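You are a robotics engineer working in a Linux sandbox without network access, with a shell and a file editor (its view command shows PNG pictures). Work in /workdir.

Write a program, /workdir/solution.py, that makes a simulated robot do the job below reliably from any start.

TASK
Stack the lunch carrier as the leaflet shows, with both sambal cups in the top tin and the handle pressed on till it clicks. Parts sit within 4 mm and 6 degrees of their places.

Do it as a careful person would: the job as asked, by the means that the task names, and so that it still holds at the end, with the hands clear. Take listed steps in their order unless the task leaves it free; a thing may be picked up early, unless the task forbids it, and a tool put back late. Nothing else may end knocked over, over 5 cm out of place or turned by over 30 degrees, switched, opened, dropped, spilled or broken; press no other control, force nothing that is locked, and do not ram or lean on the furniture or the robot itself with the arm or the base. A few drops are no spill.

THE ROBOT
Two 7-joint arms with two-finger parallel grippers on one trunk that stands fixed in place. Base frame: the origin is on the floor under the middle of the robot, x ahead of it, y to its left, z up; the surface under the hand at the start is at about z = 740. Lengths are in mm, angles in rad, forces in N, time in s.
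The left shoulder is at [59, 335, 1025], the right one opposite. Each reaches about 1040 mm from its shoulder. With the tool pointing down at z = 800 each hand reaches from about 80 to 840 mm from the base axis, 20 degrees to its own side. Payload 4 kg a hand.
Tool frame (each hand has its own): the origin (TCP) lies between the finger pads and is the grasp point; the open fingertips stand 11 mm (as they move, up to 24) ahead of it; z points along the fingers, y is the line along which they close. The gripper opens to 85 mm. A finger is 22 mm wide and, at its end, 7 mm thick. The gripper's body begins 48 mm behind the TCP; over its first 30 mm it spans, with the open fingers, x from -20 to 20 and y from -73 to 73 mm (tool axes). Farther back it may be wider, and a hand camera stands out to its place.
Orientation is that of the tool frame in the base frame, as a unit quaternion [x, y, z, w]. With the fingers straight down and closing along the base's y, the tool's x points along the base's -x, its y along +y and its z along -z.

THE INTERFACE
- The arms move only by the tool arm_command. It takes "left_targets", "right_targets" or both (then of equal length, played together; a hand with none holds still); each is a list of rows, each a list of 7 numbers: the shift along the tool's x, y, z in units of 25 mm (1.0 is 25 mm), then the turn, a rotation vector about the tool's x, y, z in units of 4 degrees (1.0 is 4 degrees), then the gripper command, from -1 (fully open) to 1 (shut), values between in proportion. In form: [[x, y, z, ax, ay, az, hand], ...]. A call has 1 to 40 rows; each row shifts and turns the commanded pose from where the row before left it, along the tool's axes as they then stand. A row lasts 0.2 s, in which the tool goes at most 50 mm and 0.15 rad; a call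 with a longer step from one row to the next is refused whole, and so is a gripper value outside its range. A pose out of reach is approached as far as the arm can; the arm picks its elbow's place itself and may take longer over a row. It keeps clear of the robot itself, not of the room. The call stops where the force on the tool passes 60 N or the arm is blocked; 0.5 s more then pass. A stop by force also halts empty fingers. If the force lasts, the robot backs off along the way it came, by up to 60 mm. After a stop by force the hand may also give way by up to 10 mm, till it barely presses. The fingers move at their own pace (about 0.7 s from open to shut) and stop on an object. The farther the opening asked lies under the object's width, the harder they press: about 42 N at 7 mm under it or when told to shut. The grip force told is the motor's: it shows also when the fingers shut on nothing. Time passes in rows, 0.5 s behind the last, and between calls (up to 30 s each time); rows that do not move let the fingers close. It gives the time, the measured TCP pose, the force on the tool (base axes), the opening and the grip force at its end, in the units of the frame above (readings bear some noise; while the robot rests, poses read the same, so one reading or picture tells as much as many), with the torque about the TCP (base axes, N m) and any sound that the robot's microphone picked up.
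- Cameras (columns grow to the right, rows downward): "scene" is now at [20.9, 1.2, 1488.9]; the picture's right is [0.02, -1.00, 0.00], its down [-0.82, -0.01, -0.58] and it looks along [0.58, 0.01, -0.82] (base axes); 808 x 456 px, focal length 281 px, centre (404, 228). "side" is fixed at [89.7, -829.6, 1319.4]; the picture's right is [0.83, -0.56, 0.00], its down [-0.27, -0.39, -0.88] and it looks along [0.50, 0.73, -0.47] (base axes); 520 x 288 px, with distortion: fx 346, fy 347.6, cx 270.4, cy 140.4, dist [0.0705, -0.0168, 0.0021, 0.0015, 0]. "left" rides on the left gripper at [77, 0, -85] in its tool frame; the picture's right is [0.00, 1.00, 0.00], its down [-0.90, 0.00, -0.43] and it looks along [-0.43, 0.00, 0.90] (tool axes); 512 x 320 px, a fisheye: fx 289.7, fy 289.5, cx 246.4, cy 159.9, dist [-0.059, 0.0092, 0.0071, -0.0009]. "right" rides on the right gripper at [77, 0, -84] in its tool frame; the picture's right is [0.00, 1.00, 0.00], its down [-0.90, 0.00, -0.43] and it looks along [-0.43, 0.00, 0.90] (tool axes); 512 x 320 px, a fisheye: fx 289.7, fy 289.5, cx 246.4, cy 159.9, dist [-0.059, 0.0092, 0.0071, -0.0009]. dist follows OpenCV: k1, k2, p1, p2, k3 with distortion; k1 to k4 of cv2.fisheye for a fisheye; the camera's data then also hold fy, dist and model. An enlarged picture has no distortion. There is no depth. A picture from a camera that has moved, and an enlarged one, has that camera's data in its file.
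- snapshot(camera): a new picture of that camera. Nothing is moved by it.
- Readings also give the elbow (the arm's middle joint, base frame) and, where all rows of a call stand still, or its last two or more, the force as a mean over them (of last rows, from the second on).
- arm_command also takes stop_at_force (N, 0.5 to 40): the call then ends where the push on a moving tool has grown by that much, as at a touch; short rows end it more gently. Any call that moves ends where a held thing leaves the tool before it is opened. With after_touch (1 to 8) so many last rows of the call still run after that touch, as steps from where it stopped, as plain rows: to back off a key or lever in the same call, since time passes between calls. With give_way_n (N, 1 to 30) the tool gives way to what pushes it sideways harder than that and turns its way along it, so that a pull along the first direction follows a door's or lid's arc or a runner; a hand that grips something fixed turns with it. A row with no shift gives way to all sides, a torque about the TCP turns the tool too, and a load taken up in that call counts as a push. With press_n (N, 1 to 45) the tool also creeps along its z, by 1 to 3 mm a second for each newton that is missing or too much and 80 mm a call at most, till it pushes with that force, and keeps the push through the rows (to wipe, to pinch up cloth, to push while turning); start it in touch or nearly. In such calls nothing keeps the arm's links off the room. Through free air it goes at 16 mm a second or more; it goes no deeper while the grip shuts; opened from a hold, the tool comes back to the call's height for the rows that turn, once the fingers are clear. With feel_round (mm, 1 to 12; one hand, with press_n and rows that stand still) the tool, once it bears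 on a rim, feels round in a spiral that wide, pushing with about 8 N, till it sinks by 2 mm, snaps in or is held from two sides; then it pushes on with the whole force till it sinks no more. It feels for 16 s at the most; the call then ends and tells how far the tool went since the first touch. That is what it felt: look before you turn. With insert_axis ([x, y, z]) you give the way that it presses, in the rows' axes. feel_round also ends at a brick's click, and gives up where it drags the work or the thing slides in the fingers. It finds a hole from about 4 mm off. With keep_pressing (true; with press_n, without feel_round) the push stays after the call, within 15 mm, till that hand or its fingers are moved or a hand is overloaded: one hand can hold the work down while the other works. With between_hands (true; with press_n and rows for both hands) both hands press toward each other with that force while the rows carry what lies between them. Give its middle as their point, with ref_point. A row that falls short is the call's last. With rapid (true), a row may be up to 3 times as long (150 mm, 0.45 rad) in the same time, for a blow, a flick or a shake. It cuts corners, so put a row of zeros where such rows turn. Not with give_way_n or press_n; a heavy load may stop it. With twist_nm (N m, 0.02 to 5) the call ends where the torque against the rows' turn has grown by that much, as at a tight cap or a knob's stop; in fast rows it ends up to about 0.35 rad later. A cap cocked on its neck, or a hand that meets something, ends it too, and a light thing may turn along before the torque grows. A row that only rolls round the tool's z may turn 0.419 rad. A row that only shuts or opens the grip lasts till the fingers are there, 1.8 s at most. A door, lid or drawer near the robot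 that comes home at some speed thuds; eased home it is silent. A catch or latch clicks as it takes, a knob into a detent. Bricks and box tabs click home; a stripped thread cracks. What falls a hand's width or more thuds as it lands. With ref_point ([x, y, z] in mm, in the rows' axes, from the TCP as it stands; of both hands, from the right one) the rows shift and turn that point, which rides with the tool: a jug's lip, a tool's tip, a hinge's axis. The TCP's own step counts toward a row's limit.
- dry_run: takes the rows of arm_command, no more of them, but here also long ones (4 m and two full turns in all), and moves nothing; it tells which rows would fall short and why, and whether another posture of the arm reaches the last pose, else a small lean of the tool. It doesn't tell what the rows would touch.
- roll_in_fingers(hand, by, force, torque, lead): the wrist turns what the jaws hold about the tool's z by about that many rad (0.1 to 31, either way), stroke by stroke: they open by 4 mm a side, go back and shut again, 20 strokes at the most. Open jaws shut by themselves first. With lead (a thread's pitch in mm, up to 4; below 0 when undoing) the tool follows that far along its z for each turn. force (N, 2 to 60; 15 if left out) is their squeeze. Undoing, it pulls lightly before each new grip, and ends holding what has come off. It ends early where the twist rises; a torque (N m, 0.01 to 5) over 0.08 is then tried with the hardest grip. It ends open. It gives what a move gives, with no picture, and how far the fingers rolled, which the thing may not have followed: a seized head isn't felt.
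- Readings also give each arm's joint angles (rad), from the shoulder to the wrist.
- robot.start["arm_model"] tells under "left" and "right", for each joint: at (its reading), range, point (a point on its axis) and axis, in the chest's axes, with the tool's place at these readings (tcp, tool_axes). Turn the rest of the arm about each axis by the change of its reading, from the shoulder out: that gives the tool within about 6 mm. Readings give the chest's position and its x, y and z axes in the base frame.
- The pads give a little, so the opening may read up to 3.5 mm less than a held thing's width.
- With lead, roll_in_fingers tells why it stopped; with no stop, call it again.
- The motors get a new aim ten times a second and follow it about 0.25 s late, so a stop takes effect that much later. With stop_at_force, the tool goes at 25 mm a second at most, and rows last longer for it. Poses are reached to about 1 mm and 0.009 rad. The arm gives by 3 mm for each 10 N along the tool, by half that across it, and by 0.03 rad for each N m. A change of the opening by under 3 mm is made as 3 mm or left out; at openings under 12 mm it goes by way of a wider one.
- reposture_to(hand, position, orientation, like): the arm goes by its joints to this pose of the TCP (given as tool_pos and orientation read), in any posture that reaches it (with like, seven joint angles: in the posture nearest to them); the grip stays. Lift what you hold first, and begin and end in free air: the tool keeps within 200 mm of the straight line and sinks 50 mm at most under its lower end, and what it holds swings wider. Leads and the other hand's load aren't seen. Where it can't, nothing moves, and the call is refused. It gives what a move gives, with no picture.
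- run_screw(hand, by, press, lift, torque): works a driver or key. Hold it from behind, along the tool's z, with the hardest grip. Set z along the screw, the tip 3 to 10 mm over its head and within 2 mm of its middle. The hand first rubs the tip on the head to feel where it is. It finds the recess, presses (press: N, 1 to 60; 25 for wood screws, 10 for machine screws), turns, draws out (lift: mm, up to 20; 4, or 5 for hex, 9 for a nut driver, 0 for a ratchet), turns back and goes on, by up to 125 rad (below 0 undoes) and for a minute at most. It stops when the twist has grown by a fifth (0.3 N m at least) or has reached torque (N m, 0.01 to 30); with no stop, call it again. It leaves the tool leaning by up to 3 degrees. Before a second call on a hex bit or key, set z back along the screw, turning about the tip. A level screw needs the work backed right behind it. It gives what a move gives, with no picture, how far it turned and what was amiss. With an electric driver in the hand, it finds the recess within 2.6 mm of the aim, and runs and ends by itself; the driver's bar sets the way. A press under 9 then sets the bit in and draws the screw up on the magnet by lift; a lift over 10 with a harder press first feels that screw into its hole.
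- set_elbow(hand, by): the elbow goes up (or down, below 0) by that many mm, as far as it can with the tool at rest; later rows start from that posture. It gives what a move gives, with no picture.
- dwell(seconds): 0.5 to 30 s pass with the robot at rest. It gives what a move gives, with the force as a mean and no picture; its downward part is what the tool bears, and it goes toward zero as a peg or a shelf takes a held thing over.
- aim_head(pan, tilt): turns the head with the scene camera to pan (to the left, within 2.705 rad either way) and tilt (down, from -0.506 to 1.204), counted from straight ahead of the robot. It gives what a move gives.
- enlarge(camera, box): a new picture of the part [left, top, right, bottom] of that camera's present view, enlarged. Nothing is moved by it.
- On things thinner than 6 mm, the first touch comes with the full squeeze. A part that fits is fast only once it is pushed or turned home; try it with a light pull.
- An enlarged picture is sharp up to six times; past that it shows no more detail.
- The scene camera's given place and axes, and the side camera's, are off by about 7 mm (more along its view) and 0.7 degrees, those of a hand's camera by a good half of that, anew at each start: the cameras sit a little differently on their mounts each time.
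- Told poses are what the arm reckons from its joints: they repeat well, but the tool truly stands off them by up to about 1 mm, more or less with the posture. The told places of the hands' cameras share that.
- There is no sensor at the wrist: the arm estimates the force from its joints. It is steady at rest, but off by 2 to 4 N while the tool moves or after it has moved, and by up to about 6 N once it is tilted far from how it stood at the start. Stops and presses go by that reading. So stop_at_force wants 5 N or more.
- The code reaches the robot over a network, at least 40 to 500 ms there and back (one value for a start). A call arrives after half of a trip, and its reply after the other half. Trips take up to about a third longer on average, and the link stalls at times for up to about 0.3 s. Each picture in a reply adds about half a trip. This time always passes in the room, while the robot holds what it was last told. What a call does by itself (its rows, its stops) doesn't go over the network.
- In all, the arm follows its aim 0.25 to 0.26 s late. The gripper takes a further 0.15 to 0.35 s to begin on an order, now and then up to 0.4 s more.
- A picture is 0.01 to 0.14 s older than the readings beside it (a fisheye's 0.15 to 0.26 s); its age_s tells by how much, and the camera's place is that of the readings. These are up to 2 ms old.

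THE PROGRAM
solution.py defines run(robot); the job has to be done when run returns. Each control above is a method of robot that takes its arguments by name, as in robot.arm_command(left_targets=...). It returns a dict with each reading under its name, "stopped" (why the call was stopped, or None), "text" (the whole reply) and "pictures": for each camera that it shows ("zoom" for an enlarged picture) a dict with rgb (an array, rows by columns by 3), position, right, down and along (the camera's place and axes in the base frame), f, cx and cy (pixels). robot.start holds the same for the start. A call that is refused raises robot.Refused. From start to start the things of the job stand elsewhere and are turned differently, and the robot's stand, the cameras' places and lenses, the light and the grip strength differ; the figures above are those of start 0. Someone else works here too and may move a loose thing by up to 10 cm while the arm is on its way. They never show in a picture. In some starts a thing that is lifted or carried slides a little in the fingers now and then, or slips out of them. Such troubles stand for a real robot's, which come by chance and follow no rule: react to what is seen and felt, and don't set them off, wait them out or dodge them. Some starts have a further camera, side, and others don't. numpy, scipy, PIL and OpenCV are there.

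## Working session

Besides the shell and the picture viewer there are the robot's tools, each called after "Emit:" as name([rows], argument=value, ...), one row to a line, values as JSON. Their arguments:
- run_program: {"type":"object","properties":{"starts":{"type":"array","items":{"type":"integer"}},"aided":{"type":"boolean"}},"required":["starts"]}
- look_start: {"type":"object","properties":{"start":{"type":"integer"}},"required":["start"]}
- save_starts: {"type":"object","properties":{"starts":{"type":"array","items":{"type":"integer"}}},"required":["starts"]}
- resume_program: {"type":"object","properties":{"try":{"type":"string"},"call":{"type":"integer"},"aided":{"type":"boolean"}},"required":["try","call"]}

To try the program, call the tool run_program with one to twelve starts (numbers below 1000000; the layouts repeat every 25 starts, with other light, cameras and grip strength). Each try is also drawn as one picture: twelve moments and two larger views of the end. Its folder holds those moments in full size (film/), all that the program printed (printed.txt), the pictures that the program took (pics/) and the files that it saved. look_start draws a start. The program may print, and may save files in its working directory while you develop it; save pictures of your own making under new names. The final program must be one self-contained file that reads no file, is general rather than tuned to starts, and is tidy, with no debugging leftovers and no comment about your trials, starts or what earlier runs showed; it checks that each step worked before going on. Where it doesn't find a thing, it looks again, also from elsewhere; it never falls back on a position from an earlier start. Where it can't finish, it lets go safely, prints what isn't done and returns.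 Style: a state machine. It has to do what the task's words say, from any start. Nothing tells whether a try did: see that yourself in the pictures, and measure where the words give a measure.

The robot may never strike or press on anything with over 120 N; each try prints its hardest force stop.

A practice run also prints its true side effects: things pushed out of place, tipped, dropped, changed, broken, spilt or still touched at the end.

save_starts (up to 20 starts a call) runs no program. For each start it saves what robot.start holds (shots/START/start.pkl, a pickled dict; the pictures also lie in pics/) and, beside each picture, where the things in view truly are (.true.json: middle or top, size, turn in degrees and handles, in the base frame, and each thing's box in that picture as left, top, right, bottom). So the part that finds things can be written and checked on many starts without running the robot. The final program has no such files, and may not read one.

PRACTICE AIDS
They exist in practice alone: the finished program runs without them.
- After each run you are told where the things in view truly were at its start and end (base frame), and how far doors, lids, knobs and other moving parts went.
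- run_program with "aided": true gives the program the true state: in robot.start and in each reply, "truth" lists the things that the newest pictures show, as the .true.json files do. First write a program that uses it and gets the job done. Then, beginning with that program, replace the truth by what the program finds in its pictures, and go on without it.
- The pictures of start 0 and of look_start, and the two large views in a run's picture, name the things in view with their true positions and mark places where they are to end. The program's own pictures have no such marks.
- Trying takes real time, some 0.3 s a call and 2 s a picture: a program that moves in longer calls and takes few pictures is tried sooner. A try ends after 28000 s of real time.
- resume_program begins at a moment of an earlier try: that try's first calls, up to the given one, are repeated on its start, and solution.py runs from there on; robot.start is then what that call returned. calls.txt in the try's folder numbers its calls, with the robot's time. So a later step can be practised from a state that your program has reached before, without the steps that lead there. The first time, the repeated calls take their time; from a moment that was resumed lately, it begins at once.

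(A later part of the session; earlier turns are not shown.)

```bash
cd /workdir && cat dev/p2_vision.py
```

```text
# ---------------------------------------------------------------- shapes of the parts
# An edge set has one row for each point on an edge: its position, then the edge's direction.

def circle(radius, z, count):
    points = ring(radius, z, count)
    return np.c_[points, -points[:, 1] / radius, points[:, 0] / radius, np.zeros(count)]


def polyline(points, step):
    rows = []
    for a, b in itertools.pairwise(np.array(points, float)):
        length = np.linalg.norm(b - a)
        count = max(1, round(length / step))
        t = (np.arange(count)[:, None] + 0.5) / count
        rows.append(np.c_[a + t * (b - a), np.tile((b - a) / length, (count, 1))])
    return np.vstack(rows)


def rectangle(x0, x1, y, z, step):
    return polyline([(x0, -y, z), (x1, -y, z), (x1, y, z), (x0, y, z), (x0, -y, z)], step)


def block(x0, x1, y, z0, z1, step):
    return np.vstack([rectangle(x0, x1, y, z0, step), rectangle(x0, x1, y, z1, step),
                      *(polyline([(*p, z0), (*p, z1)], step) for p in itertools.product((x0, x1), (-y, y)))])


def rod(a, b, radius, eye, step):
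    """The two outlines of a round rod as seen from the eye."""
    a, b = np.array(a, float), np.array(b, float)
    aside = np.cross(b - a, eye - a)
    aside *= radius / np.linalg.norm(aside)
    return np.vstack([polyline([a + s, b + s], step) for s in (aside, -aside)])


def both_ends(edges):
    return np.vstack([edges, edges * (-1, 1, 1, -1, 1, 1)])


def edges_of(shape, eye):
    if shape == "rim":
        return np.vstack([circle(TIN_R, 0, 72), circle(TIN_INNER, 0, 72)])
    if shape == "lugs":
        outside = [(TIN_R + 1, -10), (LUG_END, -10), (LUG_END, 10), (TIN_R + 1, 10)]
        return both_ends(np.vstack([polyline([(*p, LUG_TOP) for p in outside], 2),
                                    polyline([(*p, LUG_BOTTOM) for p in outside], 5),
                                    rectangle(POST_X - 2.7, POST_X + 2.7, 7.2, LUG_TOP, 2)]))
    if shape == "base":
        return np.vstack([circle(BASE_R, BASE_TOP, 72), circle(BASE_R - 5, BASE_TOP, 48)])
    if shape == "posts":
        return both_ends(np.vstack([polyline([(POST_X + x, y, 10), (POST_X + x, y, POST_TOP - 9)], 7)
                                    for x, y in itertools.product((-1.5, 1.5), (-6, 6))]))
    if shape == "tips":
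        tapers = [polyline([(POST_X + x, 2 * y, POST_TOP), (POST_X + x, 6 * y, POST_TOP - 9),
                            (POST_X + x, 6 * y, POST_TOP - 30)], 2)
                  for x, y in itertools.product((-1.5, 1.5), (-1, 1))]
        return both_ends(np.vstack([rectangle(POST_X - 1.5, POST_X + 1.5, 2, POST_TOP, 0.6), *tapers]))
    if shape == "cup":
        return np.vstack([circle(CUP_R, -0.5, 48), circle(CUP_R, -4, 32), circle(CUP_R - 2, -CUP_H, 20),
                          rod((0, 0, -5), (0, 0, -CUP_H), CUP_R - 1.5, eye, 4)])
    if shape == "lid":
        return np.vstack([circle(LID_R, -0.5, 96), circle(KNOB_R, KNOB_H - 1, 20),
                          rod((0, 0, 3), (0, 0, KNOB_H - 2), KNOB_R, eye, 4)])
    wires = [rod((s * 45, 0, -9), (s * 49.5, 0, BAR_UNDER + 5), 2, eye, 4) for s in (1, -1)]
    return np.vstack([block(-LUG_END, LUG_END, 10, BAR_UNDER, BAR_UNDER + 3, 5), *wires,
                      both_ends(block(LUG_END - 11, LUG_END, 10, SOCKET_END, BAR_UNDER, 2.5)),
                      rod((3 - GRIP_HALF, 0, 0), (GRIP_HALF - 3, 0, 0), GRIP_R, eye, 3)])


SHAPES = {"tin": ("rim", "lugs"), "frame": ("base", "posts", "tips"), "cup": ("cup",), "lid": ("lid",),
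          "handle": ("handle",)}


def inside(kind, points):
    """Which points lie inside a part or, where kind is an opening in mm, inside the gripper."""
    x, y, z = np.abs(points[..., 0]), np.abs(points[..., 1]), points[..., 2]
    r = np.hypot(x, y)

    def within(value, low, high):
        return (value > low + 0.2) & (value < high - 0.2)

    if kind == "tin":
        slot = (np.abs(x - POST_X) < 2.9) & (y < 7.4)
        return (within(z, -TIN_H, 0) & (r < TIN_R - 0.5) & ((r > TIN_INNER + 0.3) | (z < -22))
                | within(z, LUG_BOTTOM, LUG_TOP) & within(x, TIN_INNER, LUG_END) & (y < 9.8) & ~slot)
    if kind == "frame":
        half = np.minimum(6, 2 + (POST_TOP - z) * 4 / 9)
        return within(x, POST_X - 1.5, POST_X + 1.5) & (y < half - 0.2) & within(z, 0, POST_TOP)
    if kind == "cup":
        return within(z, -CUP_H, -0.5) & (r < np.where(z > -4, CUP_R - 0.3, CUP_R - 2.3))
    if kind == "lid":
        return within(z, -LID_H, -0.5) & (r < LID_R - 0.3) | within(z, -1, KNOB_H - 1) & (r < KNOB_R - 0.4)
    if kind == "handle":
        bottom = np.where(x > LUG_END - 10.8, SOCKET_END, BAR_UNDER)
        return ((x < LUG_END - 0.2) & (y < 9.8) & within(z, bottom, BAR_UNDER + 3)
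                | (x < GRIP_HALF) & (np.hypot(y, z) < GRIP_R - 0.5))
    back, aside = tip_ahead(kind) - z, y - kind / 2
    return ((x < 12.5) & within(back, -1.5, 42) & within(aside, -0.5, 16)
            | (x < 21) & within(back, 33, 130) & within(aside, np.minimum(-0.5, 45 - back), back - 10) & (y < 76)
            | (x < 22) & within(z, -130, -44) & (y < 45))


# ---------------------------------------------------------------- pictures

def camera_pose(picture):
    T = np.eye(4)
    T[:3] = np.c_[picture["right"], picture["down"], picture["along"], picture["position"]]
    return T


class View:
    """An undistorted picture, its edges, and the solids that may hide things in it."""

    def __init__(self, picture, correction=np.eye(4), solids=()):
        self.told = camera_pose(picture)
        self.camera = self.told @ correction
        self.solids = list(solids)
        self.focal, self.centre = picture["f"], np.array([picture["cx"], picture["cy"]]) - 0.5
        self.colour = cv2.GaussianBlur(np.log(picture["rgb"].astype(np.float32) + 15), (0, 0), 0.9)
        self.size = np.array(self.colour.shape[1::-1])
        self.usual = np.percentile(self.colour.mean(axis=2), 40)
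        slope = (cv2.Sobel(self.colour, cv2.CV_32F, 1, 0) + 1j * cv2.Sobel(self.colour, cv2.CV_32F, 0, 1)) / 8
        # Squaring doubles the angle, so an edge counts whichever of its sides is the brighter.
        doubled = (slope ** 2).mean(axis=2)
        self.strong = max(0.045, 3.5 * np.sqrt(np.median(np.abs(doubled))))
        self.hints = {}
        self.edges = {0: (doubled / (np.abs(doubled) + self.strong ** 2)).astype(np.complex64)}

    def project(self, points, camera=None):
        camera = self.camera if camera is None else camera
        local = (points - camera[:3, 3]) @ camera[:3, :3]
        return local[..., :2] / np.maximum(local[..., 2:], 1) * self.focal + self.centre

    def shows(self, pixels, border=3):
        return np.all((pixels >= border) & (pixels < self.size - border - 1), axis=-1)

    def frames(self, T, kind):
        """Whether most of a part lies within the picture."""
        return self.shows(self.project(apply(T, ring(CUP_R if kind == "cup" else TIN_R, 0)))).mean() > 0.8

    def scale(self, point):
        """Pixels to the mm at a point."""
        return self.focal / max(30.0, (point - self.camera[:3, 3]) @ self.camera[:3, 2])

    def visible(self, points, solids):
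        ray = self.camera[:3, 3] - points
        length = np.linalg.norm(ray, axis=1, keepdims=True)
        steps = np.minimum(np.r_[np.arange(0.6, 20, 0.8), np.arange(20, 330, 2.5)], length - 15)
        marched = points[:, None] + steps[..., None] * (ray / length)[:, None]
        seen = self.shows(self.project(points))
        for kind, T in self.solids + solids:
            seen &= ~inside(kind, apply(inverse(T), marched)).any(axis=1)
        return seen

    def blurred(self, pixels):
        level = max(0, round(2 * np.log2(max(pixels, 0.1) / 0.7)))
        if level not in self.edges:
            pair = cv2.GaussianBlur(self.edges[0].view(np.float32).reshape(*self.size[::-1], 2), (0, 0),
                                    0.7 * 2 ** (level / 2))
            self.edges[level] = pair.view(np.complex64)[..., 0] * np.float32(2 ** (level / 4))
        return self.edges[level]

    def score(self, candidates, edges, blur):
        """For each candidate pose, how well the edge set lies on the picture's edges."""
        local = (inverse(self.camera) @ candidates).astype(np.float32)
        edges = edges.astype(np.float32)
        at = local[:, :3, :3] @ edges[:, :3].T + local[:, :3, 3:]
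        along = local[:, :3, :3] @ edges[:, 3:].T
        depth = np.maximum(at[:, 2], 1)
        u, v = at[:, 0] / depth, at[:, 1] / depth
        normal = (along[:, 1] - v * along[:, 2]) - 1j * (along[:, 0] - u * along[:, 2])
        u = np.rint(u * self.focal + self.centre[0]).astype(int)
        v = np.rint(v * self.focal + self.centre[1]).astype(int)
        shown = (u >= 0) & (u < self.size[0]) & (v >= 0) & (v < self.size[1])
        field = self.blurred(blur * self.focal / float(np.median(depth[:, 0])))[v * shown, u * shown]
        return ((field * np.conj(normal) ** 2).real / (np.abs(normal) ** 2 + 1e-6) * shown).sum(axis=1)

    def match(self, T, edges, reach):
        """For each edge point, the picture's edge next to it: its place, normal and strength."""
        points = apply(T, edges[:, :3])
        pixels = self.project(points)
        along = self.project(points + edges[:, 3:] @ T[:3, :3].T) - pixels
        along /= np.linalg.norm(along, axis=1, keepdims=True) + 1e-9
        normal = along[:, ::-1] * (-1, 1)
        half = max(2.0, reach * self.scale(points.mean(axis=0)))
        offsets = np.arange(-np.ceil(half) - 1.5, np.ceil(half) + 1.6, 0.5)
        grid = (pixels[:, None, None] + offsets[:, None, None] * normal[:, None, None]
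                + np.array([-1.5, 0, 1.5])[:, None] * along[:, None, None])
        profile = np.stack([map_coordinates(self.colour[..., c], [grid[..., 1], grid[..., 0]], order=1,
                                            mode="nearest").mean(axis=2) for c in range(3)])
        slope = np.sqrt(((profile[..., 2:] - profile[..., :-2]) ** 2).mean(axis=0))
        before, middle, after, offsets = slope[:, :-2], slope[:, 1:-1], slope[:, 2:], offsets[2:-2]
        strength = middle ** 2 / (middle ** 2 + self.strong ** 2) * (middle >= before) * (middle > after)
        pick = np.arange(len(edges)), np.argmax(strength * np.exp(-(offsets / half) ** 2), axis=1)
        finer = (after - before)[pick] / np.maximum((2 * middle - before - after)[pick], 1e-6) / 4
        shift = offsets[pick[1]] + np.clip(finer, -0.25, 0.25)
        return pixels + shift[:, None] * normal, normal, strength[pick]

    def paint(self, points):
        """The colours at these points: brightness over the picture's, log red/green, log blue/green."""
        pixels = np.clip(np.rint(self.project(points)).astype(int), 0, self.size - 1)
        red, green, blue = np.moveaxis(self.colour[pixels[..., 1], pixels[..., 0]], -1, 0)
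        return np.stack([(red + green + blue) / 3 - self.usual, red - green, blue - green], axis=-1)


Fit = namedtuple("Fit", "pose support matches")


def sightings(views, kind, T, shapes=None, riders=()):
    """For each view, the edges of a part that it should show; riders are solids that go with the part."""
    result = []
    for view in views:
        eye = apply(inverse(T), view.camera[:3, 3])
        edges = np.vstack([edges_of(shape, eye) if isinstance(shape, str) else shape
                           for shape in shapes or SHAPES[kind]])
        edges = edges[view.visible(apply(T, edges[:, :3]), [(kind, T)] + [(sort, T @ at) for sort, at in riders])]
        if len(edges) >= 8:
            result.append((view, edges))
    return result


def search(seen, T, spread, count=2500):
    """The pose near T that fits best, by ever finer random trials; spread is as for pose()."""
    random = np.random.default_rng(0)
    spread = np.array(spread, float)
    size = max(np.linalg.norm(edges[:, :3], axis=1).mean() for _, edges in seen)
    blur = max(spread[:3].max(), np.radians(spread[3:].max()) * min(size, 70)) / 6
    trials = np.vstack([np.zeros(6), random.uniform(-1, 1, (count, 6)) * spread])
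    jitter = spread / 4
    while True:
        score = sum(view.score(T @ poses(trials), edges[::1 + len(edges) // 300], blur) for view, edges in seen)
        best = trials[np.argsort(-score)[:30]]
        if blur < 0.3:
            return T @ pose(*best[0])
        trials = np.vstack([best, np.repeat(best, 20, axis=0) + random.normal(size=(600, 6)) * jitter])
        trials = np.clip(trials, -1.3 * spread, 1.3 * spread)
        blur, jitter = blur * 0.65, jitter * 0.6


def misfit(matches, T):
    """The weighted distances, in pixels, of the model's edges from those matched to them."""
    return np.concatenate([((view.project(apply(T, points)) - found) * normal).sum(axis=1) * strength
                           for view, points, found, normal, strength in matches])


def polish(seen, T, spread):
    """Settles the pose on the nearest edges; support is the share of edge points that found one."""
    free = np.array(spread) > 0
    slack = np.array(spread, float)[free]

    def moved(x):
        step = np.zeros(6)
        step[free] = x
        return T @ pose(*step)

    x = np.zeros(free.sum())
    for reach in (1.0, 0.7, 0.5):
        matches = [(view, edges[:, :3], *view.match(moved(x), edges, reach)) for view, edges in seen]
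        x = least_squares(lambda x: np.r_[misfit(matches, moved(x)), 2 * x / slack], x,
                          loss="cauchy", f_scale=0.8, max_nfev=8).x
    strength = np.concatenate([match[4] for match in matches])
    close = np.abs(misfit(matches, moved(x))) < strength * np.concatenate(
        [np.full(len(edges), max(1.2, 0.4 * view.scale(apply(T, edges[0, :3])))) for view, edges in seen])
    return Fit(moved(x), float(np.mean(close & (strength > 0.3))), matches)


def fit(views, kind, T, spread, shapes=None, count=2500, riders=()):
    """Finds a part within spread of T."""
    seen = sightings(views, kind, T, shapes, riders)
    if seen:
        T = search(seen, T, spread, count)
        seen = sightings(views, kind, T, shapes, riders)
    return polish(seen, T, spread) if seen else Fit(T, 0.0, [])


# ---------------------------------------------------------------- finding the parts

def disc(radius, z):
    return np.vstack([ring(radius * share, z, 16) for share in (0.45, 0.75, 1)])


# Places on each kind of part, and the colours that each part has there, as View.paint gives them.
PATCHES = {
    "tin": (np.vstack([ring(TIN_R + 0.3, z, 32) for z in (-14, -22, -30)] + [ring(TIN_INNER - 0.3, -9, 32)]),
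            disc(38, -18)),
    "frame": (disc(50, BASE_TOP),),
    "lid": (disc(50, 0.2)[16:], disc(6, KNOB_H)),
    "cup": (disc(15, 0), ring(CUP_R - 1, -17, 24)),
    "handle": (corners(np.linspace(-28, 28, 15), (GRIP_R, -GRIP_R), (0,)),),
}
COLOURS = {
    "green": ((-0.1, -0.29, -0.5), (1.0, 0.04, -0.1)),
    "yellow": ((0.0, 0.28, -1.22), (-0.2, -0.35, -0.85)),
    "blue": ((-0.25, -0.13, 0.33), (0.4, 0.42, -0.68)),
    "pink": ((0.15, 0.75, 0.0), (0.2, 0.75, -0.5)),
    "cream": ((0.65, 0.13, -0.25), (0.8, 0.1, -0.21)),
    "frame": ((0.8, 0.05, -0.1),),
    "lid": ((1.05, 0.03, -0.1), (-0.7, 0.1, -0.15)),
    "cup": ((1.0, 0.14, -0.12), (-0.75, 1.0, -0.35)),
    "handle": ((-0.35, 0.12, -0.09),),
}
GOOD_COLOUR, GOOD_SUPPORT = 0.42, 0.6


def discord(view, name, T):
    """How far the colours at a pose are from those of the named part."""
    kind, worst = kind_of(name), []
    for patch, colour in zip(PATCHES[kind], COLOURS[name.split()[0]]):
        points = apply(T, patch)
        points = points[view.visible(points, [(kind, T)])]
        if len(points) >= 4:
            worst.append(np.linalg.norm((np.median(view.paint(points), axis=0) - colour) * (0.4, 1, 1)))
    return max(worst, default=np.inf)


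def hints(view, name, level):
    """Places at that height where a part's round edge, or the handle's black grip, may be."""
    kind = kind_of(name)
    if (kind, level) not in view.hints:
        xs, ys = np.arange(250, 1000, 4), np.arange(-780, 781, 4)
        places = np.stack(np.meshgrid(xs, ys, [level], indexing="ij"), axis=-1)[:, :, 0].astype(float)
        shown = view.shows(view.project(places), 0)
        if kind == "handle":
            off = (view.paint(places) - (-0.7, 0.1, -0.1)) * (0.4, 1, 1)
            score = cv2.GaussianBlur(np.exp(-(off ** 2).sum(axis=-1) / 0.1) * shown, (0, 0), 2.5)
        else:
            radius, z = {"tin": (TIN_R - 1.5, 0), "frame": (BASE_R, BASE_TOP), "lid": (LID_R, 0), "cup": (CUP_R, 0)}[kind]
            candidates = np.tile(np.eye(4), (shown.sum(), 1, 1))
            candidates[:, :3, 3] = places[shown]
            score = np.zeros(shown.shape)
            score[shown] = view.score(candidates, circle(radius, z, 32), 2.0) if shown.any() else 0
        peaks = (score == maximum_filter(score, 7)) & (score > 0)
        view.hints[kind, level] = places[peaks][np.argsort(-score[peaks])[:{"cup": 40, "handle": 5}.get(kind, 16)]]
    return view.hints[kind, level]


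def turned(view, kind, T, reach):
    """The pose within reach of T, at any heading, that lies best on the picture's edges."""
    start, best = vector(T), []
    shifts = np.arange(-reach, reach + 1, 4)
    steps = np.insert(corners(shifts, shifts, np.arange(-14, 16, 2.5 if reach else 1)), [2, 3, 3], 0, axis=1)
    for start[3] in range(0, 360 if kind == "handle" else 180, 30):
        for _, edges in sightings([view], kind, pose(*start), SHAPES[kind][1:2]):
            trials, edges = poses(start + steps), edges[::1 + len(edges) // 90]
            score = view.score(trials, edges, 1 + reach / 20) / len(edges)
            best.append((score.max(), trials[score.argmax()]))
    return max(best, key=lambda pair: pair[0], default=(0, T))[1]


def find(view, name, level):
    """All poses at that height where the picture shows such a part, each with how well it does."""
    kind, result = kind_of(name), []
    for place in hints(view, name, level):
        if kind == "handle":
            found = fit([view], kind, turned(view, kind, pose(*place, roll=93), 28), (4, 0, 4, 0, 4, 0), count=300)
        elif discord(view, name, pose(*place)) < GOOD_COLOUR:
            found = fit([view], kind, pose(*place), (6, 6, 0, 0, 0, 0), SHAPES[kind][:1], 200)
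            if kind in ("tin", "frame"):
                found = fit([view], kind, turned(view, kind, found.pose, 0), (3, 3, 0, 5, 0, 0), count=300)
        else:
            continue
        off = discord(view, name, found.pose)
        if found.support > GOOD_SUPPORT - 0.1 and off < GOOD_COLOUR and view.frames(found.pose, kind):
            result.append((found.support - off, found.pose))
    return result


def find_leaflet(view):
    """Cylinders that cover the leaflet: a wide white sheet that rises from the table, leaning back."""
    xs, ys = np.arange(560, 1000, 5), np.arange(-600, 601, 5)
    places = np.stack(np.meshgrid(xs, ys, [TABLE], indexing="ij"), axis=-1)[:, :, 0]
    off = np.linalg.norm((view.paint(places) - (0.95, 0.04, -0.08)) * (0.3, 1, 1), axis=-1)
    white = ((off < 0.33) & view.shows(view.project(places))).astype(np.uint8)
    white = cv2.morphologyEx(white, cv2.MORPH_CLOSE, np.ones((1, 3)))
    white = cv2.morphologyEx(white, cv2.MORPH_OPEN, np.ones((1, 37)), borderValue=0)
    foot = np.where(white.sum(axis=0) > 5, xs[white.argmax(axis=0)], np.nan)
    cylinders = set()
    for i in range(4, len(ys) - 4, 7):
        slope = (foot[i + 4] - foot[i - 4]) / 40
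        if abs(slope) < 0.5:
            cylinders |= {(foot[i] + back, ys[i] - slope * back, 30, TABLE + min(270, 2.2 * back))
                          for back in (22, 50, 85, 125, 165) if foot[i] + back < 1030}
    return cylinders
```

```bash
cd /workdir && cat dev/p3_job.py; cat dev/debug.py
```

```text
# ---------------------------------------------------------------- the job

class Job:
    """The state machine. Each state is a method that returns the next state, or raises Setback."""

    PATIENCE = 8    # setbacks with one part before the job is given up

    def __init__(self, robot):
        self.link = Link(robot)
        self.hands = [Hand(self.link, "left"), Hand(self.link, "right")]
        self.world = World()
        self.scene = None                   # the scene camera's whole picture
        self.scene_correction = np.eye(4)
        self.landmarks = []                 # places as the scene camera told them, and as a hand measured them
        self.first_leaflet = set()
        self.frame_measured = False
        self.plan = None
        self.held = None                    # the pose of the held part in the tool's frame
        self.clicked = False
        self.doubt = False                  # whether the part in work may have been left in the carrier
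        self.setbacks = Counter()

    def run(self):
        state = self.begin
        while state:
            try:
                state = state()
            except Setback as setback:
                print(f"{self.name}, {state.__name__}: {setback}")
                self.setbacks[self.name] += 1
                if state == self.give_up:
                    break
                state = self.recover if self.setbacks[self.name] <= self.PATIENCE else self.give_up
        left = [name for name in ORDER if name not in self.world.stacked]
        print("Not done: " + ", ".join(left) if left else "The lunch carrier is stacked and its handle has clicked.")

    # ------------------------------------------------------------ helpers

    @property
    def name(self):
        """The part in work."""
        return next((name for name in ORDER if name not in self.world.stacked), None)

    @property
    def kind(self):
        return kind_of(self.name)

    @property
    def hand(self):
        return self.plan.hand

    @property
    def grasp(self):
        """The planned grasp, or the one that the picture showed."""
        return self.plan.grasp if self.held is None else self.plan.grasp._replace(tool=inverse(self.held))

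    @property
    def part(self):
        """The pose of the held part."""
        return self.hand.pose @ self.held

    def loaded(self, hand):
        return self.held is not None and hand is self.hand

    def free_hands(self):
        """The hands that hold nothing, the one used last first."""
        hands = sorted(self.hands, key=lambda hand: not (self.plan and hand is self.hand))
        return [hand for hand in hands if not self.loaded(hand)]

    def way_to(self, hand, target, margin=0):
        if self.loaded(hand):
            body = self.world.carried(self.name, self.grasp)
        else:
            body = gripper_outline(max(hand.opening, hand.width))
        return self.world.route(hand, hand.joints, hand.pose, target, body, self.world.obstacles(margin=margin))

    def go(self, hand, target, wary=False):
        """Goes to the target over everything in the way; if wary, and able, also over where the frame may be moved."""
        for other in self.hands:
            if other is not hand and gap(other.pose, other.home)[0] > 30:
                self.park(other)
        way = wary and self.way_to(hand, target, 100) or self.way_to(hand, target)
        if not way:
            raise Setback(f"no way for the {hand.side} arm")
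        hand.travel(way[0], 30 if self.loaded(hand) else 42)

    def park(self, hand):
        """Brings the hand out of the scene camera's view, and an empty hand's arm into its usual posture."""
        if gap(hand.pose, hand.home)[0] > 10:
            way = self.way_to(hand, hand.home)
            if way:
                hand.travel(way[0], 30 if self.loaded(hand) else 42)
            else:
                self.rise(hand)
        if hand.home_joints is None:
            hand.home_joints = hand.joints
        if np.abs(hand.joints - hand.home_joints).max() > 0.7 and not (self.loaded(hand) and self.kind == "tin"):
            self.link.call("reposture_to", hand=hand.side, position=hand.home[:3, 3].tolist(),
                           orientation=Rotation.from_matrix(hand.home[:3, :3]).as_quat().tolist(),
                           like=hand.home_joints.tolist())

    def rise(self, hand):
        """Goes up and toward the parking place, without turning, till the hand is well over everything."""
        start = hand.pose
        for share in (0, 0.25, 0.5, 0.75):
            target = start.copy()
            target[:3, 3] += share * (hand.home[:3, 3] - start[:3, 3])
            target[2, 3] = max(start[2, 3], TABLE + POST_TOP + (170 if abs(start[2, 2]) < 0.5 else 130))
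            way = self.way_to(hand, target)
            if way:
                return hand.travel(way[0], 30)
        raise Setback(f"no way up for the {hand.side} arm")

    def hover_over(self, hands, target, offset, headings):
        """Brings one of the hands to where it looks down on the target; returns that hand."""
        for hand in hands:
            turns = sorted(headings, key=lambda heading: abs(wrap(heading - heading_of(hand.pose))))
            for heading in turns:
                T = self.world.vantage(hand, pose(heading=heading, roll=180), target, offset)
                if hand.chain.awkwardness(T) < 0.9 and self.way_to(hand, T):
                    hand.opening = 85.0
                    self.go(hand, T)
                    return hand
        raise Setback("no hand can get a look at it")

    def carrier_solids(self, frame):
        """The frame, the top tin and what lies in or on it."""
        names = [name for name in self.world.stacked if name not in TINS or name == self.world.top_tin()]
        return [("frame", frame)] + [(kind_of(name), frame @ self.world.stacked[name]) for name in names]

    def fit_carrier(self, views, frame, spread):
        """Finds the carrier by its uprights and by the rim of whatever is on top."""
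        top = "lid" if "lid" in self.world.stacked else self.world.top_tin()
        shapes = SHAPES["frame"]
        if top:
            T = self.world.stacked[top]
            rim, posts = edges_of("lid" if top == "lid" else "rim", np.array([1.0, 0, 0])), edges_of("posts", None)
            rim = rim[rim[:, 2] <= 0]
            shapes = ["tips", posts[posts[:, 2] > T[2, 3]], np.c_[apply(T, rim[:, :3]), rim[:, 3:] @ T[:3, :3].T]]
        return fit(views, "frame", frame, spread, shapes, riders=self.carrier_solids(np.eye(4))[1:])

    def note_frame(self, T):
        """Takes a new pose of the frame, keeping which of its two like ends is which."""
        old = self.world.frame
        flipped = old is not None and abs(wrap(heading_of(T) - heading_of(old))) > 90
        self.world.frame = T @ pose(heading=180 * flipped)

    def note_parts(self, views):
        """Notes where the pictures show the loose parts and the carrier; returns the names of those seen."""
        world, taken, seen = self.world, [], set()
        wanted = [name for name in ORDER if name not in world.stacked and not (name == self.name and self.held is not None)]
        top = "lid" if "lid" in world.stacked else world.top_tin() or "frame"
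        levels = {name.split()[0]: resting(name, 0, 0)[2, 3] for name in wanted}
        levels[top] = TABLE + (0 if top == "frame" else seat_of(top)[2, 3])
        finds = [(quality, sort, T) for sort, level in levels.items() for view in views
                 for quality, T in find(view, sort, level)]
        for _, sort, T in sorted(finds, key=lambda found: -found[0]):
            names = [name for name in wanted + [top] if name.split()[0] == sort and name not in seen]
            radius = CUP_R if sort == "cup" else 20 if sort == "handle" else TIN_R
            if not names or any(np.linalg.norm(T[:2, 3] - at) < 0.8 * (radius + other) for at, other in taken):
                continue
            name = min(names, key=lambda name: gap(world.loose[name], T)[0] if name in world.loose else 1000)
            seen.add(name)
            taken.append((T[:2, 3], radius))
            if name == top:
                self.note_carrier(top, T)
            else:
                world.loose[name] = T
                world.known_table.append(T[:2, 3])
        return seen

    def note_carrier(self, top, T):
        """Compares a rough sighting of the carrier's top part with the frame's pose so far."""
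        old = self.world.frame
        heading = heading_of(old if top == "lid" else T)
        if (not self.frame_measured or np.linalg.norm(T[:2, 3] - old[:2, 3]) > 15
                or abs(wrap(heading - heading_of(old), 180)) > 15):
            self.note_frame(pose(*T[:2, 3], TABLE, heading))
            self.frame_measured = False

    def measure_carrier(self, hands):
        """Measures the frame from above; returns the picture."""
        frame = self.world.frame
        target = apply(frame, [0, 0, POST_TOP])
        hand = self.hover_over(hands, target, (28, 0, 72), heading_of(frame) + np.arange(0, 360, 45))
        view = hand.view(apply(frame, np.vstack([ring(80, POST_TOP), ring(70, 0)])))
        found = self.fit_carrier([view], frame, (5, 5, 0, 3, 0, 0))
        if found.support < 0.7 or not self.frame_measured:
            starts = [frame @ pose(heading=heading) for heading in (0, 30, -30, 60, -60, 90)]
            found = max((self.fit_carrier([view], T, (20, 20, 0, 15, 0, 0)) for T in starts), key=lambda f: f.support)
        self.frame_measured = found.support > GOOD_SUPPORT
        if not self.frame_measured:
            raise Setback("the carrier is not where it was last seen")
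        self.note_frame(found.pose)
        return view

    def measure_part(self, T, spread):
        """Measures the loose part in work, which the hand looks at."""
        kind = self.kind
        in_carrier = self.world.on_carrier(T)
        turn = spread * (kind in ("tin", "handle"))
        outline = np.vstack([UNDERSIDES[kind], UNDERSIDES[kind] * (1, 1, 0)])
        view = self.hand.view(apply(T, outline * 1.1), self.carrier_solids(self.world.frame))
        spreads = (spread, 2, spread, 3, turn, 1) if kind == "handle" else (spread, spread, 2 + 3 * in_carrier, turn, 0, 0)
        found = fit([view], kind, T, spreads)
        if found.support < GOOD_SUPPORT or discord(view, self.name, found.pose) > GOOD_COLOUR + 0.25:
            raise Setback("it is not where it was last seen")
        self.world.loose[self.name] = found.pose
        return found.pose

    def measure_held(self, views):
        """Measures how the part sits in the fingers."""
        turn = self.kind in ("tin", "handle")
        for spread in (4, 10, 18):
            found = fit(views, self.kind, self.part, (spread, spread, spread, spread * turn, spread, spread))
            if found.support > GOOD_SUPPORT + 0.1:
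                break
        if found.support < GOOD_SUPPORT:
            raise Setback("it is not seen in the fingers")
        self.held = inverse(self.hand.pose) @ found.pose

    def view_held(self):
        outline = np.vstack([UNDERSIDES[self.kind], UNDERSIDES[self.kind] * (1, 1, 0)])
        return self.hand.view(apply(self.part, outline))

    def still_holds(self):
        return abs(self.hand.width - self.plan.grasp.width) < (2.3 if self.kind in ("tin", "cup") else 4)

    def put(self, target, speed=12.0):
        """Brings the held part to a pose in free air, and corrects what the arm misses."""
        for _ in range(3):
            self.hand.move(target @ inverse(self.held), speed)
            off = vector(inverse(target) @ self.part)
            if np.all(np.abs(wrap(off)) < (0.4, 0.9, 1.5, 0.6, 1, 1)):
                break

    def lower(self, target, force, speed=5.0):
        """Lowers the held part till it touches; returns how far over the target it came to rest."""
        self.hand.feel(target @ inverse(self.held), force, speed)
        if not self.still_holds():
            raise Setback("it left the fingers")
        return self.part[2, 3] - target[2, 3]

    def let_go(self):
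        """Opens the fingers and draws them clear of the part."""
        hand = self.hand
        self.held = None
        hand.grip(self.plan.grasp.release)
        self.draw_back(hand)

    @staticmethod
    def draw_back(hand):
        level = abs(hand.pose[2, 2]) < 0.5
        hand.move(hand.pose @ pose(z=-70) if level else raised(hand.pose, OVER_GRASP), 12)

    # ------------------------------------------------------------ states: finding the things

    def begin(self):
        self.link.call("aim_head", pan=0, tilt=0.9)
        return self.survey

    def survey(self):
        """Looks over both halves of the table with the scene camera."""
        for hand in self.hands:
            self.park(hand)
        if self.scene is None:
            self.scene = self.link.call("snapshot", camera="scene")["pictures"]["scene"]
        whole = View(self.scene)
        halves = [whole.project(corners((280, 1000), (-130 * sign, 740 * sign), (TABLE, TABLE + 50))) for sign in (1, -1)]
        views = [View(self.link.enlarge("scene", self.scene, pixels), self.scene_correction) for pixels in halves]
        if len(self.world.stacked) < 3:
            leaflet = find_leaflet(views[0]) | find_leaflet(views[1])
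            self.world.leaflet = self.first_leaflet | leaflet
            if self.frame_measured and not self.first_leaflet:
                self.first_leaflet = leaflet
        seen = self.note_parts(views)
        if self.name in seen:
            self.doubt = False
        if self.world.frame is None or not (self.doubt or self.held is not None or self.name in self.world.loose):
            return self.sweep
        if self.setbacks[self.name] % 3 == 2 and not self.doubt and len(seen) <= len(self.world.loose):
            return self.sweep
        return self.prepare

    def sweep(self):
        """Looks for what the scene camera missed with the hands' cameras."""
        missing = {name for name in ORDER if name not in self.world.stacked} - set(self.world.loose) | {self.name}
        if self.held is not None:
            missing = set()
        spots = [(500, 150), (740, 150), (740, 470), (500, 470), (500, -150), (740, -150), (740, -470), (500, -470)]
        for x, y in spots:
            hands = sorted(self.free_hands(), key=lambda hand: -hand.sign * y)
            try:
                hand = self.hover_over(hands, np.array([x, y, TABLE]), (-20, 0, 310), range(0, 360, 45))
            except Setback:
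                continue
            missing -= self.note_parts([hand.view(apply(pose(x, y, TABLE), ring(330, 0)))])
            if not missing and self.frame_measured:
                break
        if self.world.frame is None or self.held is None and self.name not in self.world.loose:
            self.doubt = self.world.frame is not None
            raise Setback("it is not to be seen on the table")
        return self.prepare
< truncated lines 306-331 >
... tin, (16 if sights else 36, 16 if sights else 36, 14, 10, 1, 1), count=8000)
            found = fit([view], "tin", found.pose, (2, 2, 4, 2, 3, 3))
            if found.support < GOOD_SUPPORT + 0.1:
                raise Setback(f"the {name} tin is not where it was last seen")
            sights.append((view.told, inverse(view.camera) @ found.pose))
            tin = resting(name, *found.pose[:2, 3], heading_of(found.pose))

        def residuals(x):
            true = inverse(tin @ pose(x[6], x[7], 0, x[8]))
            offs = [wrap(vector(true @ told @ pose(*x[:6]) @ seen)) for told, seen in sights]
            return np.r_[(np.array(offs) / (0.4, 0.4, 0.7, 0.4, 0.6, 0.6)).ravel(), x[:6] / (3, 3, 6, 0.35, 0.35, 0.35)]

        solution = least_squares(residuals, np.zeros(9))
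        if np.abs(solution.fun).max() > 6:
            raise Setback(f"the views of the {name} tin disagree")
        hand.correction, hand.calibrated = pose(*solution.x[:6]), True
        world.loose[name] = tin @ pose(*solution.x[6:8], 0, solution.x[8])
        self.landmarks.append((rough[:3, 3], world.loose[name][:3, 3]))
        return self.prepare

    def measure(self):
        """Measures the carrier; the first time, it also puts the scene camera right by what the hands measured."""
        rough = self.world.frame
        self.measure_carrier(self.free_hands())
        if not self.landmarks:
            return self.choose
        told, true = np.array(self.landmarks + [(rough[:3, 3], self.world.frame[:3, 3])]).transpose(1, 0, 2)
        camera = camera_pose(self.scene)

        def bearings(points, x):
            local = apply(inverse(camera @ pose(*x)), points)
            return local[:, :2] / local[:, 2:]

        def residuals(x):
            return np.r_[400 * (bearings(true, x) - bearings(told, np.zeros(6))).ravel(), x / (6, 6, 12, 0.7, 0.7, 0.7)]

        self.scene_correction = pose(*least_squares(residuals, np.zeros(6), loss="soft_l1").x)
        self.landmarks = []
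        return self.survey

    # ------------------------------------------------------------ states: one part

    def choose(self):
        """Plans the next move of the part in work."""
        world, name = self.world, self.name
        if self.held is not None:
            plan = self.setbacks[name] % 2 and world.plan_held(self.hand, name, self.grasp, world.ends(name))
            self.plan = plan or self.way_to_table()
            return self.carry
        for hand in self.hands:
            self.park(hand)
        part = world.loose[name]
        plan = world.plan(self.hands, name, part, world.ends(name)) or world.plan_relay(self.hands, name, part)
        if not plan:
            raise Setback("no arm can bring it to the carrier")
        self.plan = plan
        return self.look

    def way_to_table(self):
        for ends in self.world.free_spots(self.name):
            plan = self.world.plan_held(self.hand, self.name, self.grasp, ends, relay=True)
            if plan:
                return plan
        raise Setback("no free spot to set it down")

    def pick_pose(self):
        return self.world.loose[self.name] @ pose(heading=self.plan.turn) @ self.plan.grasp.tool

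    def look(self):
        """Measures the part from afar, and once more from just over it."""
        hand, part = self.hand, self.world.loose[self.name]
        hand.opening = self.plan.grasp.opening
        self.go(hand, self.world.look_pose(hand, self.name, part, self.pick_pose()))
        part = self.measure_part(part, 14)
        self.go(hand, raised(self.pick_pose(), OVER_GRASP))
        self.measure_part(part, 4)
        return self.take

    def take(self):
        """Goes down, shuts the fingers, lifts the part a little and sees how it sits."""
        hand, pick, name = self.hand, self.pick_pose(), self.name
        hand.move(raised(pick, OVER_GRASP), 12)
        if hand.feel(pick, 7) and hand.pose[2, 3] > pick[2, 3] + 4:
            raise Setback("the fingers touched something on their way down")
        hand.grip(self.plan.grasp.squeeze)
        if not self.still_holds():
            raise Setback(f"the fingers shut to {hand.width:.0f} mm")
        self.held = inverse(hand.pose) @ self.world.loose.pop(name) @ pose(heading=self.plan.turn)
        self.doubt = self.world.on_carrier(self.part)
        hand.move(raised(hand.pose, 20), 8)
        self.measure_held([self.view_held()])
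        return self.carry

    def carry(self):
        over = self.world.hover(self.name, self.plan.end, self.plan.relay)
        self.doubt = not self.plan.relay
        self.go(self.hand, over @ self.grasp.tool, wary=not self.plan.relay)
        if not self.still_holds():
            raise Setback("it left the fingers")
        return self.set_down if self.plan.relay else self.align

    def set_down(self):
        """Sets the part on the table, to be taken anew."""
        self.measure_held([self.view_held()])
        self.put(raised(self.plan.end, 25))
        if self.lower(raised(self.plan.end, -2), 6) > 8:
            raise Setback("it met something over the table")
        self.world.loose[self.name] = self.plan.end
        self.let_go()
        return self.survey

    def align(self):
        """Sees the held part and the carrier in the same pictures, and brings the part over its place."""
        hand, world, name = self.hand, self.world, self.name
        seat = inverse(world.frame) @ self.plan.end
        views = [self.view_held()]
        threads = self.kind in ("tin", "handle")
        if threads:
            tips = apply(world.frame, corners((-POST_X, POST_X), (0,), (POST_TOP,)))
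            tip = tips[np.argmax(apply(inverse(hand.pose), tips)[:, 0])]
            views.append(hand.view(tip + corners((-4, 4), (-4, 4), (-15, 45))))
        self.measure_held(views)
        for view in views:
            view.solids.append((self.kind, self.part))
        found = self.fit_carrier(views, world.frame, (4, 4, 0, 0, 0, 0))
        if found.support < GOOD_SUPPORT:
            self.frame_measured = False
            raise Setback("the carrier is not where it was last seen")
        frame = found.pose
        if threads:
            frame = fit(views[1:], "frame", frame, (1.5, 2, 0, 0, 0, 0), ["tips"], 400,
                        self.carrier_solids(np.eye(4))[1:]).pose
        world.frame = frame
        self.plan = self.plan._replace(end=frame @ seat)
        self.put(world.hover(name, self.plan.end, False))
        return self.thread if threads else self.seat

    def thread(self):
        """Lowers both slots or sockets over the tips of the uprights, and sees that they went in."""
        mouth = LUG_BOTTOM if self.kind == "tin" else SOCKET_END
        touching = raised(self.plan.end, TABLE + POST_TOP - mouth - self.plan.end[2, 3])
        if self.kind == "tin" and self.lower(raised(touching, 12), 6) > 4:
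            raise Setback("it met an upright with its bottom")
        self.put(raised(touching, 4), 5)
        before = self.held
        short = self.lower(raised(touching, -7), 6, 2.5)
        self.measure_held([self.view_held()])
        if short > 3 or gap(before, self.held)[1] > 2.5 or gap(before, self.held)[0] > 2.5:
            self.hand.move(raised(self.hand.pose, 20), 8)
            self.setbacks[self.name, "thread"] += 1
            if self.setbacks[self.name, "thread"] % 3 == 0:
                raise Setback("it does not go over the uprights")
            self.put(self.world.hover(self.name, self.plan.end, False))
            return self.align
        self.held = before
        return self.seat

    def seat(self):
        """Lowers the part onto its place."""
        end = self.plan.end
        if self.part[2, 3] > end[2, 3] + 20 and self.lower(raised(end, 10), 8) < 3:
            self.put(raised(end, 8), 5)
        short = self.lower(raised(end, -2.5), 7, 2.5) - 2.5
        if short > 4.5:
            raise Setback(f"it sticks {short:.0f} mm over its place")
        if self.name == TINS[0]:
            return self.pull_nearer
        return self.press if self.kind == "handle" else self.release

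    def pull_nearer(self):
        """Slides a frame that stands almost out of reach a little nearer, by the first tin."""
        frame = self.world.handier_frame(self.hands)
        if frame is not None:
            target = frame @ inverse(self.world.frame) @ self.plan.end @ inverse(self.held)
            if self.hand.chain.follow(self.hand.joints, line(self.hand.pose, target)):
                self.hand.move(raised(target, 1), 4)
                self.plan = self.plan._replace(end=frame @ inverse(self.world.frame) @ self.plan.end)
                self.world.frame, self.frame_measured = frame, False
        return self.release

    def press(self):
        """Presses the handle down, harder each time till it clicks, and takes the load off again."""
        hand = self.hand
        self.link.heard = ""
        for depth in (9, 14, 19, 23, 26):
            start = hand.pose
            down = hand.rows(line(start, raised(start, -depth)), 3)
            up = hand.rows(line(raised(start, -depth), start), 3)
            heard = self.link.heard
            if hand.send(down + hand.still(3) + up):
                break
            if "snap" in heard:
                break
        self.clicked = "snap" in self.link.heard
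        return self.release

    def release(self):
        self.let_go()
        return self.inspect

    def inspect(self):
        """Looks at the carrier and sees whether the part in work sits in its place."""
        world, name, kind = self.world, self.name, self.kind
        if kind == "handle" and abs(self.hand.pose[2, 2]) < 0.5:
            view = self.hand.view(apply(world.frame @ seat_of(name), UNDERSIDES[kind]))
            view.solids += self.carrier_solids(world.frame)
        else:
            world.stacked[name] = seat_of(name)
            try:
                view = self.measure_carrier(self.free_hands())
            finally:
                del world.stacked[name]
            view.solids += self.carrier_solids(world.frame)
        turn = kind in ("tin", "handle")
        for spread in (3, 10):
            found = fit([view], kind, world.frame @ seat_of(name), (spread, spread, spread, 3 * turn, spread / 2, spread / 2))
            if found.support > GOOD_SUPPORT + 0.1:
                break
        self.doubt = False
        if found.support < GOOD_SUPPORT or discord(view, name, found.pose) > GOOD_COLOUR + 0.4:
            raise Setback("it is not seen in the carrier")
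        off = inverse(world.frame @ seat_of(name)) @ found.pose
        if np.linalg.norm(off[:2, 3]) > 3.2 or abs(off[2, 3]) > 3 or tilt_of(off) > 4 or kind == "handle" and not self.clicked:
            world.loose[name] = found.pose
            raise Setback(f"it sits {np.linalg.norm(off[:3, 3]):.1f} mm and {tilt_of(off):.0f} degrees off its place")
        world.loose.pop(name, None)
        world.stacked[name] = pose(*off[:2, 3]) @ seat_of(name)
        return self.survey if self.name else self.finish

    # ------------------------------------------------------------ states: ending and setbacks

    def finish(self):
        for hand in self.hands:
            self.park(hand)
        return None

    def recover(self):
        """Gets the hand clear, with the part if it still holds it, and looks at everything anew."""
        if self.plan and self.held is not None and not self.still_holds():
            self.let_go()
        elif self.plan and self.held is None and self.hand.opening == self.plan.grasp.squeeze:
            self.let_go()
        return self.survey

    def give_up(self):
        """Sets down what is held and parks the hands."""
        if self.held is not None:
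            if self.still_holds():
                self.plan = self.way_to_table()
                self.go(self.hand, self.world.hover(self.name, self.plan.end, True) @ self.grasp.tool)
                self.lower(raised(self.plan.end, -2), 6)
            self.let_go()
        return self.finish()


def run(robot):
    Job(robot).run()


# ---- DEV ONLY: logging
import pickle as _pk, time as _tm, traceback as _tb
np.set_printoptions(suppress=True, linewidth=200)
_L = dict(calls=[], fits=0)
def _tp(t):
    n=t['name']; x,y,z=t['centre']
    if 'handle' in n:
        if t['tilt']>45: T=resting('handle',x,y,t['yaw']); T[2,3]=z-1.2
        else: T=pose(x,y,z+24,t['yaw'])
        T[:2,3]+=24*T[:2,2]
        return 'handle',T
    k=[k for k in TINS+('cup','lid','frame') if k in n]
    if not k: return None,None
    n=k[0]; T=resting(n,x,y,t['yaw']); T[2,3]+=z-TABLE-{'frame':123.5,'cup':13.5,'lid':16}.get(n,23)
    return kind_of(n),T
_call=Link.call
def _c(self,control,**a):
    r=_call(self,control,**a)
    _L['calls'].append((control,a,{k:({c:{q:w for q,w in p.items() if q!='rgb'} for c,p in v.items()} if k=='pictures' else v) for k,v in r.items()}))
    if r.get('truth'): _L['truth']=r['truth']
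    if r.get('heard'): print('      heard',r['heard'])
    if r.get('stopped') and 'as much as was asked' not in r['stopped']: print('      STOPPED',r['stopped'])
    return r
Link.call=_c
_fit=fit
def fit(views,kind,T,spread,*a,**k):
    f=_fit(views,kind,T,spread,*a,**k)
    if not _L.get('quiet'):
        c=[P for n,P in map(_tp,_L.get('truth',[])) if n==kind]; e=''
        if c:
            P=min(c,key=lambda P:gap(P,f.pose)[0]); e=f" err {(f.pose[:3,3]-P[:3,3]).round(1)} {wrap(heading_of(f.pose)-heading_of(P),180)*(kind in('tin','frame','handle')):.1f}"
        print(f"      fit#{len(_L['calls'])} {kind} s{spread[0]} sup {f.support:.2f} d {wrap(vector(inverse(T)@f.pose)).round(1)}{e}")
    return f
_np=Job.note_parts
def _n(self,views):
    _L['quiet']=1; s=_np(self,views); _L['quiet']=0
    print('      seen',len(s),'of',len(self.world.loose)+1,'missing',set(self.world.loose)-s); return s
Job.note_parts=_n
def _wrap(n):
    f=getattr(Job,n)
    def g(self):
        print(f"[{self.link.state['time']:.0f}s #{len(_L['calls'])}] {self.name} {n}")
        r=f(self)
        if n=='choose': p=self.plan; print('      plan',p.hand.side,'relay' if p.relay else '',round(p.cost,1),'lean',vector(p.grasp.tool)[4].round(),'end',vector(p.end).round(1)[:4])
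        if n=='calibrate': print('      corr',[wrap(vector(h.correction)).round(2) for h in self.hands])
        if n=='measure': print('      scene',wrap(vector(self.scene_correction)).round(2))
        if n in('align','thread','seat','press') and self.held is not None: print('      off',wrap(vector(inverse(self.plan.end)@self.part)).round(1),'F',self.hand.reading('contact_force'),'w',self.hand.width)
        return r
    g.__name__=n; setattr(Job,n,g)
for _n_ in 'survey sweep calibrate measure choose look take carry set_down align thread seat pull_nearer press release inspect finish recover give_up'.split(): _wrap(_n_)
def run(robot):
    try: Job(robot).run()
    except Exception: print(_tb.format_exc())
    finally: _pk.dump((robot.start,_L['calls']),open('calls.pkl','wb'))
```

```bash
cd /workdir && sed -n 300,336p dev/p3_job.py; cat dev/tr.py; cat dev/tv.py; ls runs; ls runs/010_start21; cat dev/mont.py
```

```text
            if not missing and self.frame_measured:
                break
        if self.world.frame is None or self.held is None and self.name not in self.world.loose:
            self.doubt = self.world.frame is not None
            raise Setback("it is not to be seen on the table")
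        return self.prepare

    def prepare(self):
        if not all(hand.calibrated for hand in self.hands):
            return self.calibrate
        if self.doubt:
            return self.inspect
        return self.choose if self.frame_measured else self.measure

    def calibrate(self):
        """Finds how a hand's camera truly sits, from three views of a tin that stands on the table."""
        hand, world = next(hand for hand in self.hands if not hand.calibrated), self.world

        def bother(name):
            at = world.loose[name][:2, 3]
            return np.linalg.norm(at - (500, 300 * hand.sign)) + 2 * max(0, 260 - np.linalg.norm(at - world.frame[:2, 3]))

        tins = sorted((name for name in TINS if name in world.loose), key=bother)
        name = tins[self.setbacks[self.name] // 2 % len(tins)]
        rough = tin = world.loose[name]
        away = tin[:3, 3] - hand.chain.shoulder
        sights = []
        for turn, offset in ((-90, (40, 0, 140)), (0, (30, 0, 250)), (90, (40, 0, 140))):
            heading = np.degrees(np.arctan2(away[1], away[0])) + turn * hand.sign
            self.hover_over([hand], tin[:3, 3], offset, [heading])
            view = hand.view(apply(tin, ring(80, 0)))
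            found = fit([view], "tin", tin, (16 if sights else 36, 16 if sights else 36, 14, 10, 1, 1), count=8000)
            found = fit([view], "tin", found.pose, (2, 2, 4, 2, 3, 3))
            if found.support < GOOD_SUPPORT + 0.1:
                raise Setback(f"the {name} tin is not where it was last seen")
            sights.append((view.told, inverse(view.camera) @ found.pose))
            tin = resting(name, *found.pose[:2, 3], heading_of(found.pose))
exec(open('dev/tv.py').read())
import glob
class Run:
    def __init__(s,d):
        s.d=d; s.start,s.calls=pickle.load(open(d+'/calls.pkl','rb'))
        t=open(d+'/printed.txt').read()
        m=re.findall(r'corr \[array\(\[(.*?)\]\), array\(\[(.*?)\]\)',t); s.corr={k:pose(*eval(v)) for k,v in zip(('left','right'),m[-1])} if m else {}
        m=re.findall(r'scene \[(.*?)\]',t); s.corr['scene']=pose(*map(float,m[-1].split())) if m else np.eye(4)
        s.files=sorted(glob.glob(d+'/pics/*_zoom.png')); s.z=[i+1 for i,c in enumerate(s.calls) if c[0]=='enlarge']
    def view(s,n,corr=True):
        c,a,r=s.calls[n-1]; p=dict(r['pictures']['zoom']); p['rgb']=cv2.imread(s.files[s.z.index(n)])[...,::-1].copy(); side=a['camera']
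        st={}
        for q in s.calls[:n]: st.update(q[2])
        sol=[]
        if side!='scene':
            T=np.eye(4); T[:3,:3]=Rotation.from_quat(st[side+'_orientation']).as_matrix(); T[:3,3]=st[side+'_tool_pos']; sol=[(st[side+'_grip_width'],T)]
        v=View(p,s.corr.get(side,np.eye(4)) if corr else np.eye(4),sol); v.rgb=p['rgb']; v.truth=st.get('truth'); v.tool=sol and sol[0][1]; v.side=side
        return v
def tr(v,n,near=None):
    c=[T for k,T in map(truth_pose,v.truth) if k==n]
    return min(c,key=lambda T:np.linalg.norm(T[:3,3]-(v.tool[:3,3] if near is None else near)))
import pickle,json,time,sys,re
exec(open('dev/p0_head.py').read()+open('dev/p1_motion.py').read()+open('dev/p2_vision.py').read())
np.set_printoptions(suppress=True,linewidth=160)
def truth_pose(t):
    n=t['name']; x,y,z=t['centre']
    if 'handle' in n:
        if t['tilt']>45: T=resting('handle',x,y,t['yaw']); T[2,3]=z-1.2
        else: T=pose(x,y,z,t['yaw'])
        T[:2,3]+=24*T[:2,2]
        if t['tilt']<=45: T[2,3]+=24
        return 'handle',T
    n=[k for k in TINS+('cup','lid','frame','leaflet') if k in n][0]
    if n=='leaflet': return n,None
    T=resting(n,x,y,t['yaw']); T[2,3]+=(t['foot_top_z'][0]+t['foot_top_z'][1])/2-TABLE-{'frame':123.5,'cup':13.5,'lid':16}.get(n,23)
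    return n,T
def draw(view,rgb,fits,tag='',s=1):
    im=cv2.resize(rgb[...,::-1],None,fx=s,fy=s,interpolation=cv2.INTER_CUBIC).copy()
    for f in fits:
        for v,pts,found,nrm,st in f.matches:
            if v is not view: continue
            uv=v.project(apply(f.pose,pts)); d=np.abs(((uv-found)*nrm).sum(1))
            for p,k,e in zip(uv,st,d): cv2.circle(im,tuple(np.rint(((p+0.5)*s-0.5)*16).astype(int)),14,(0,255,0) if k>0.3 and e<1.5 else (0,0,255),-1,shift=4)
    cv2.putText(im,tag,(3,14),0,0.5,(0,255,255)); return im
def grid(ims,cols,out='view/a.png'):
    H=max(i.shape[0] for i in ims);W=max(i.shape[1] for i in ims)
    ims=[np.pad(i,((0,H-i.shape[0]),(0,W-i.shape[1]),(0,0))) for i in ims]
    while len(ims)%cols: ims.append(0*ims[0])
    cv2.imwrite(out,np.vstack([np.hstack(ims[i:i+cols]) for i in range(0,len(ims),cols)]))
def near_truth(e,n,P):
    c=[truth_pose(t) for t in e['truth']]; c=[T for k,T in c if k==n.split()[0]]
    return min(c,key=lambda T:np.linalg.norm(T[:3,3]-P))
003_start0
004_start0
005_start0
006_start0
007_start0
008_start25
008_start26
008_start27
008_start28
008_start29
008_start30
009_start21
010_start21
calls.pkl
calls.txt
film
film.png
pics
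printed.txt
solution.py
import sys
from PIL import Image
def mont(files,out='view/a.png',cols=3,scale=1):
    ims=[Image.open(f).convert('RGB') for f in files]
    if scale!=1: ims=[m.resize((int(m.size[0]*scale),int(m.size[1]*scale)),Image.LANCZOS) for m in ims]
    W=max(m.size[0] for m in ims);H=max(m.size[1] for m in ims)
    cols=min(cols,len(ims))
    o=Image.new('RGB',(W*cols,H*((len(ims)+cols-1)//cols)))
    for i,m in enumerate(ims): o.paste(m,((i%cols)*W,(i//cols)*H))
    o.save(out)
if __name__=='__main__':
    mont(sys.argv[3:],cols=int(sys.argv[1]),scale=float(sys.argv[2]))
```

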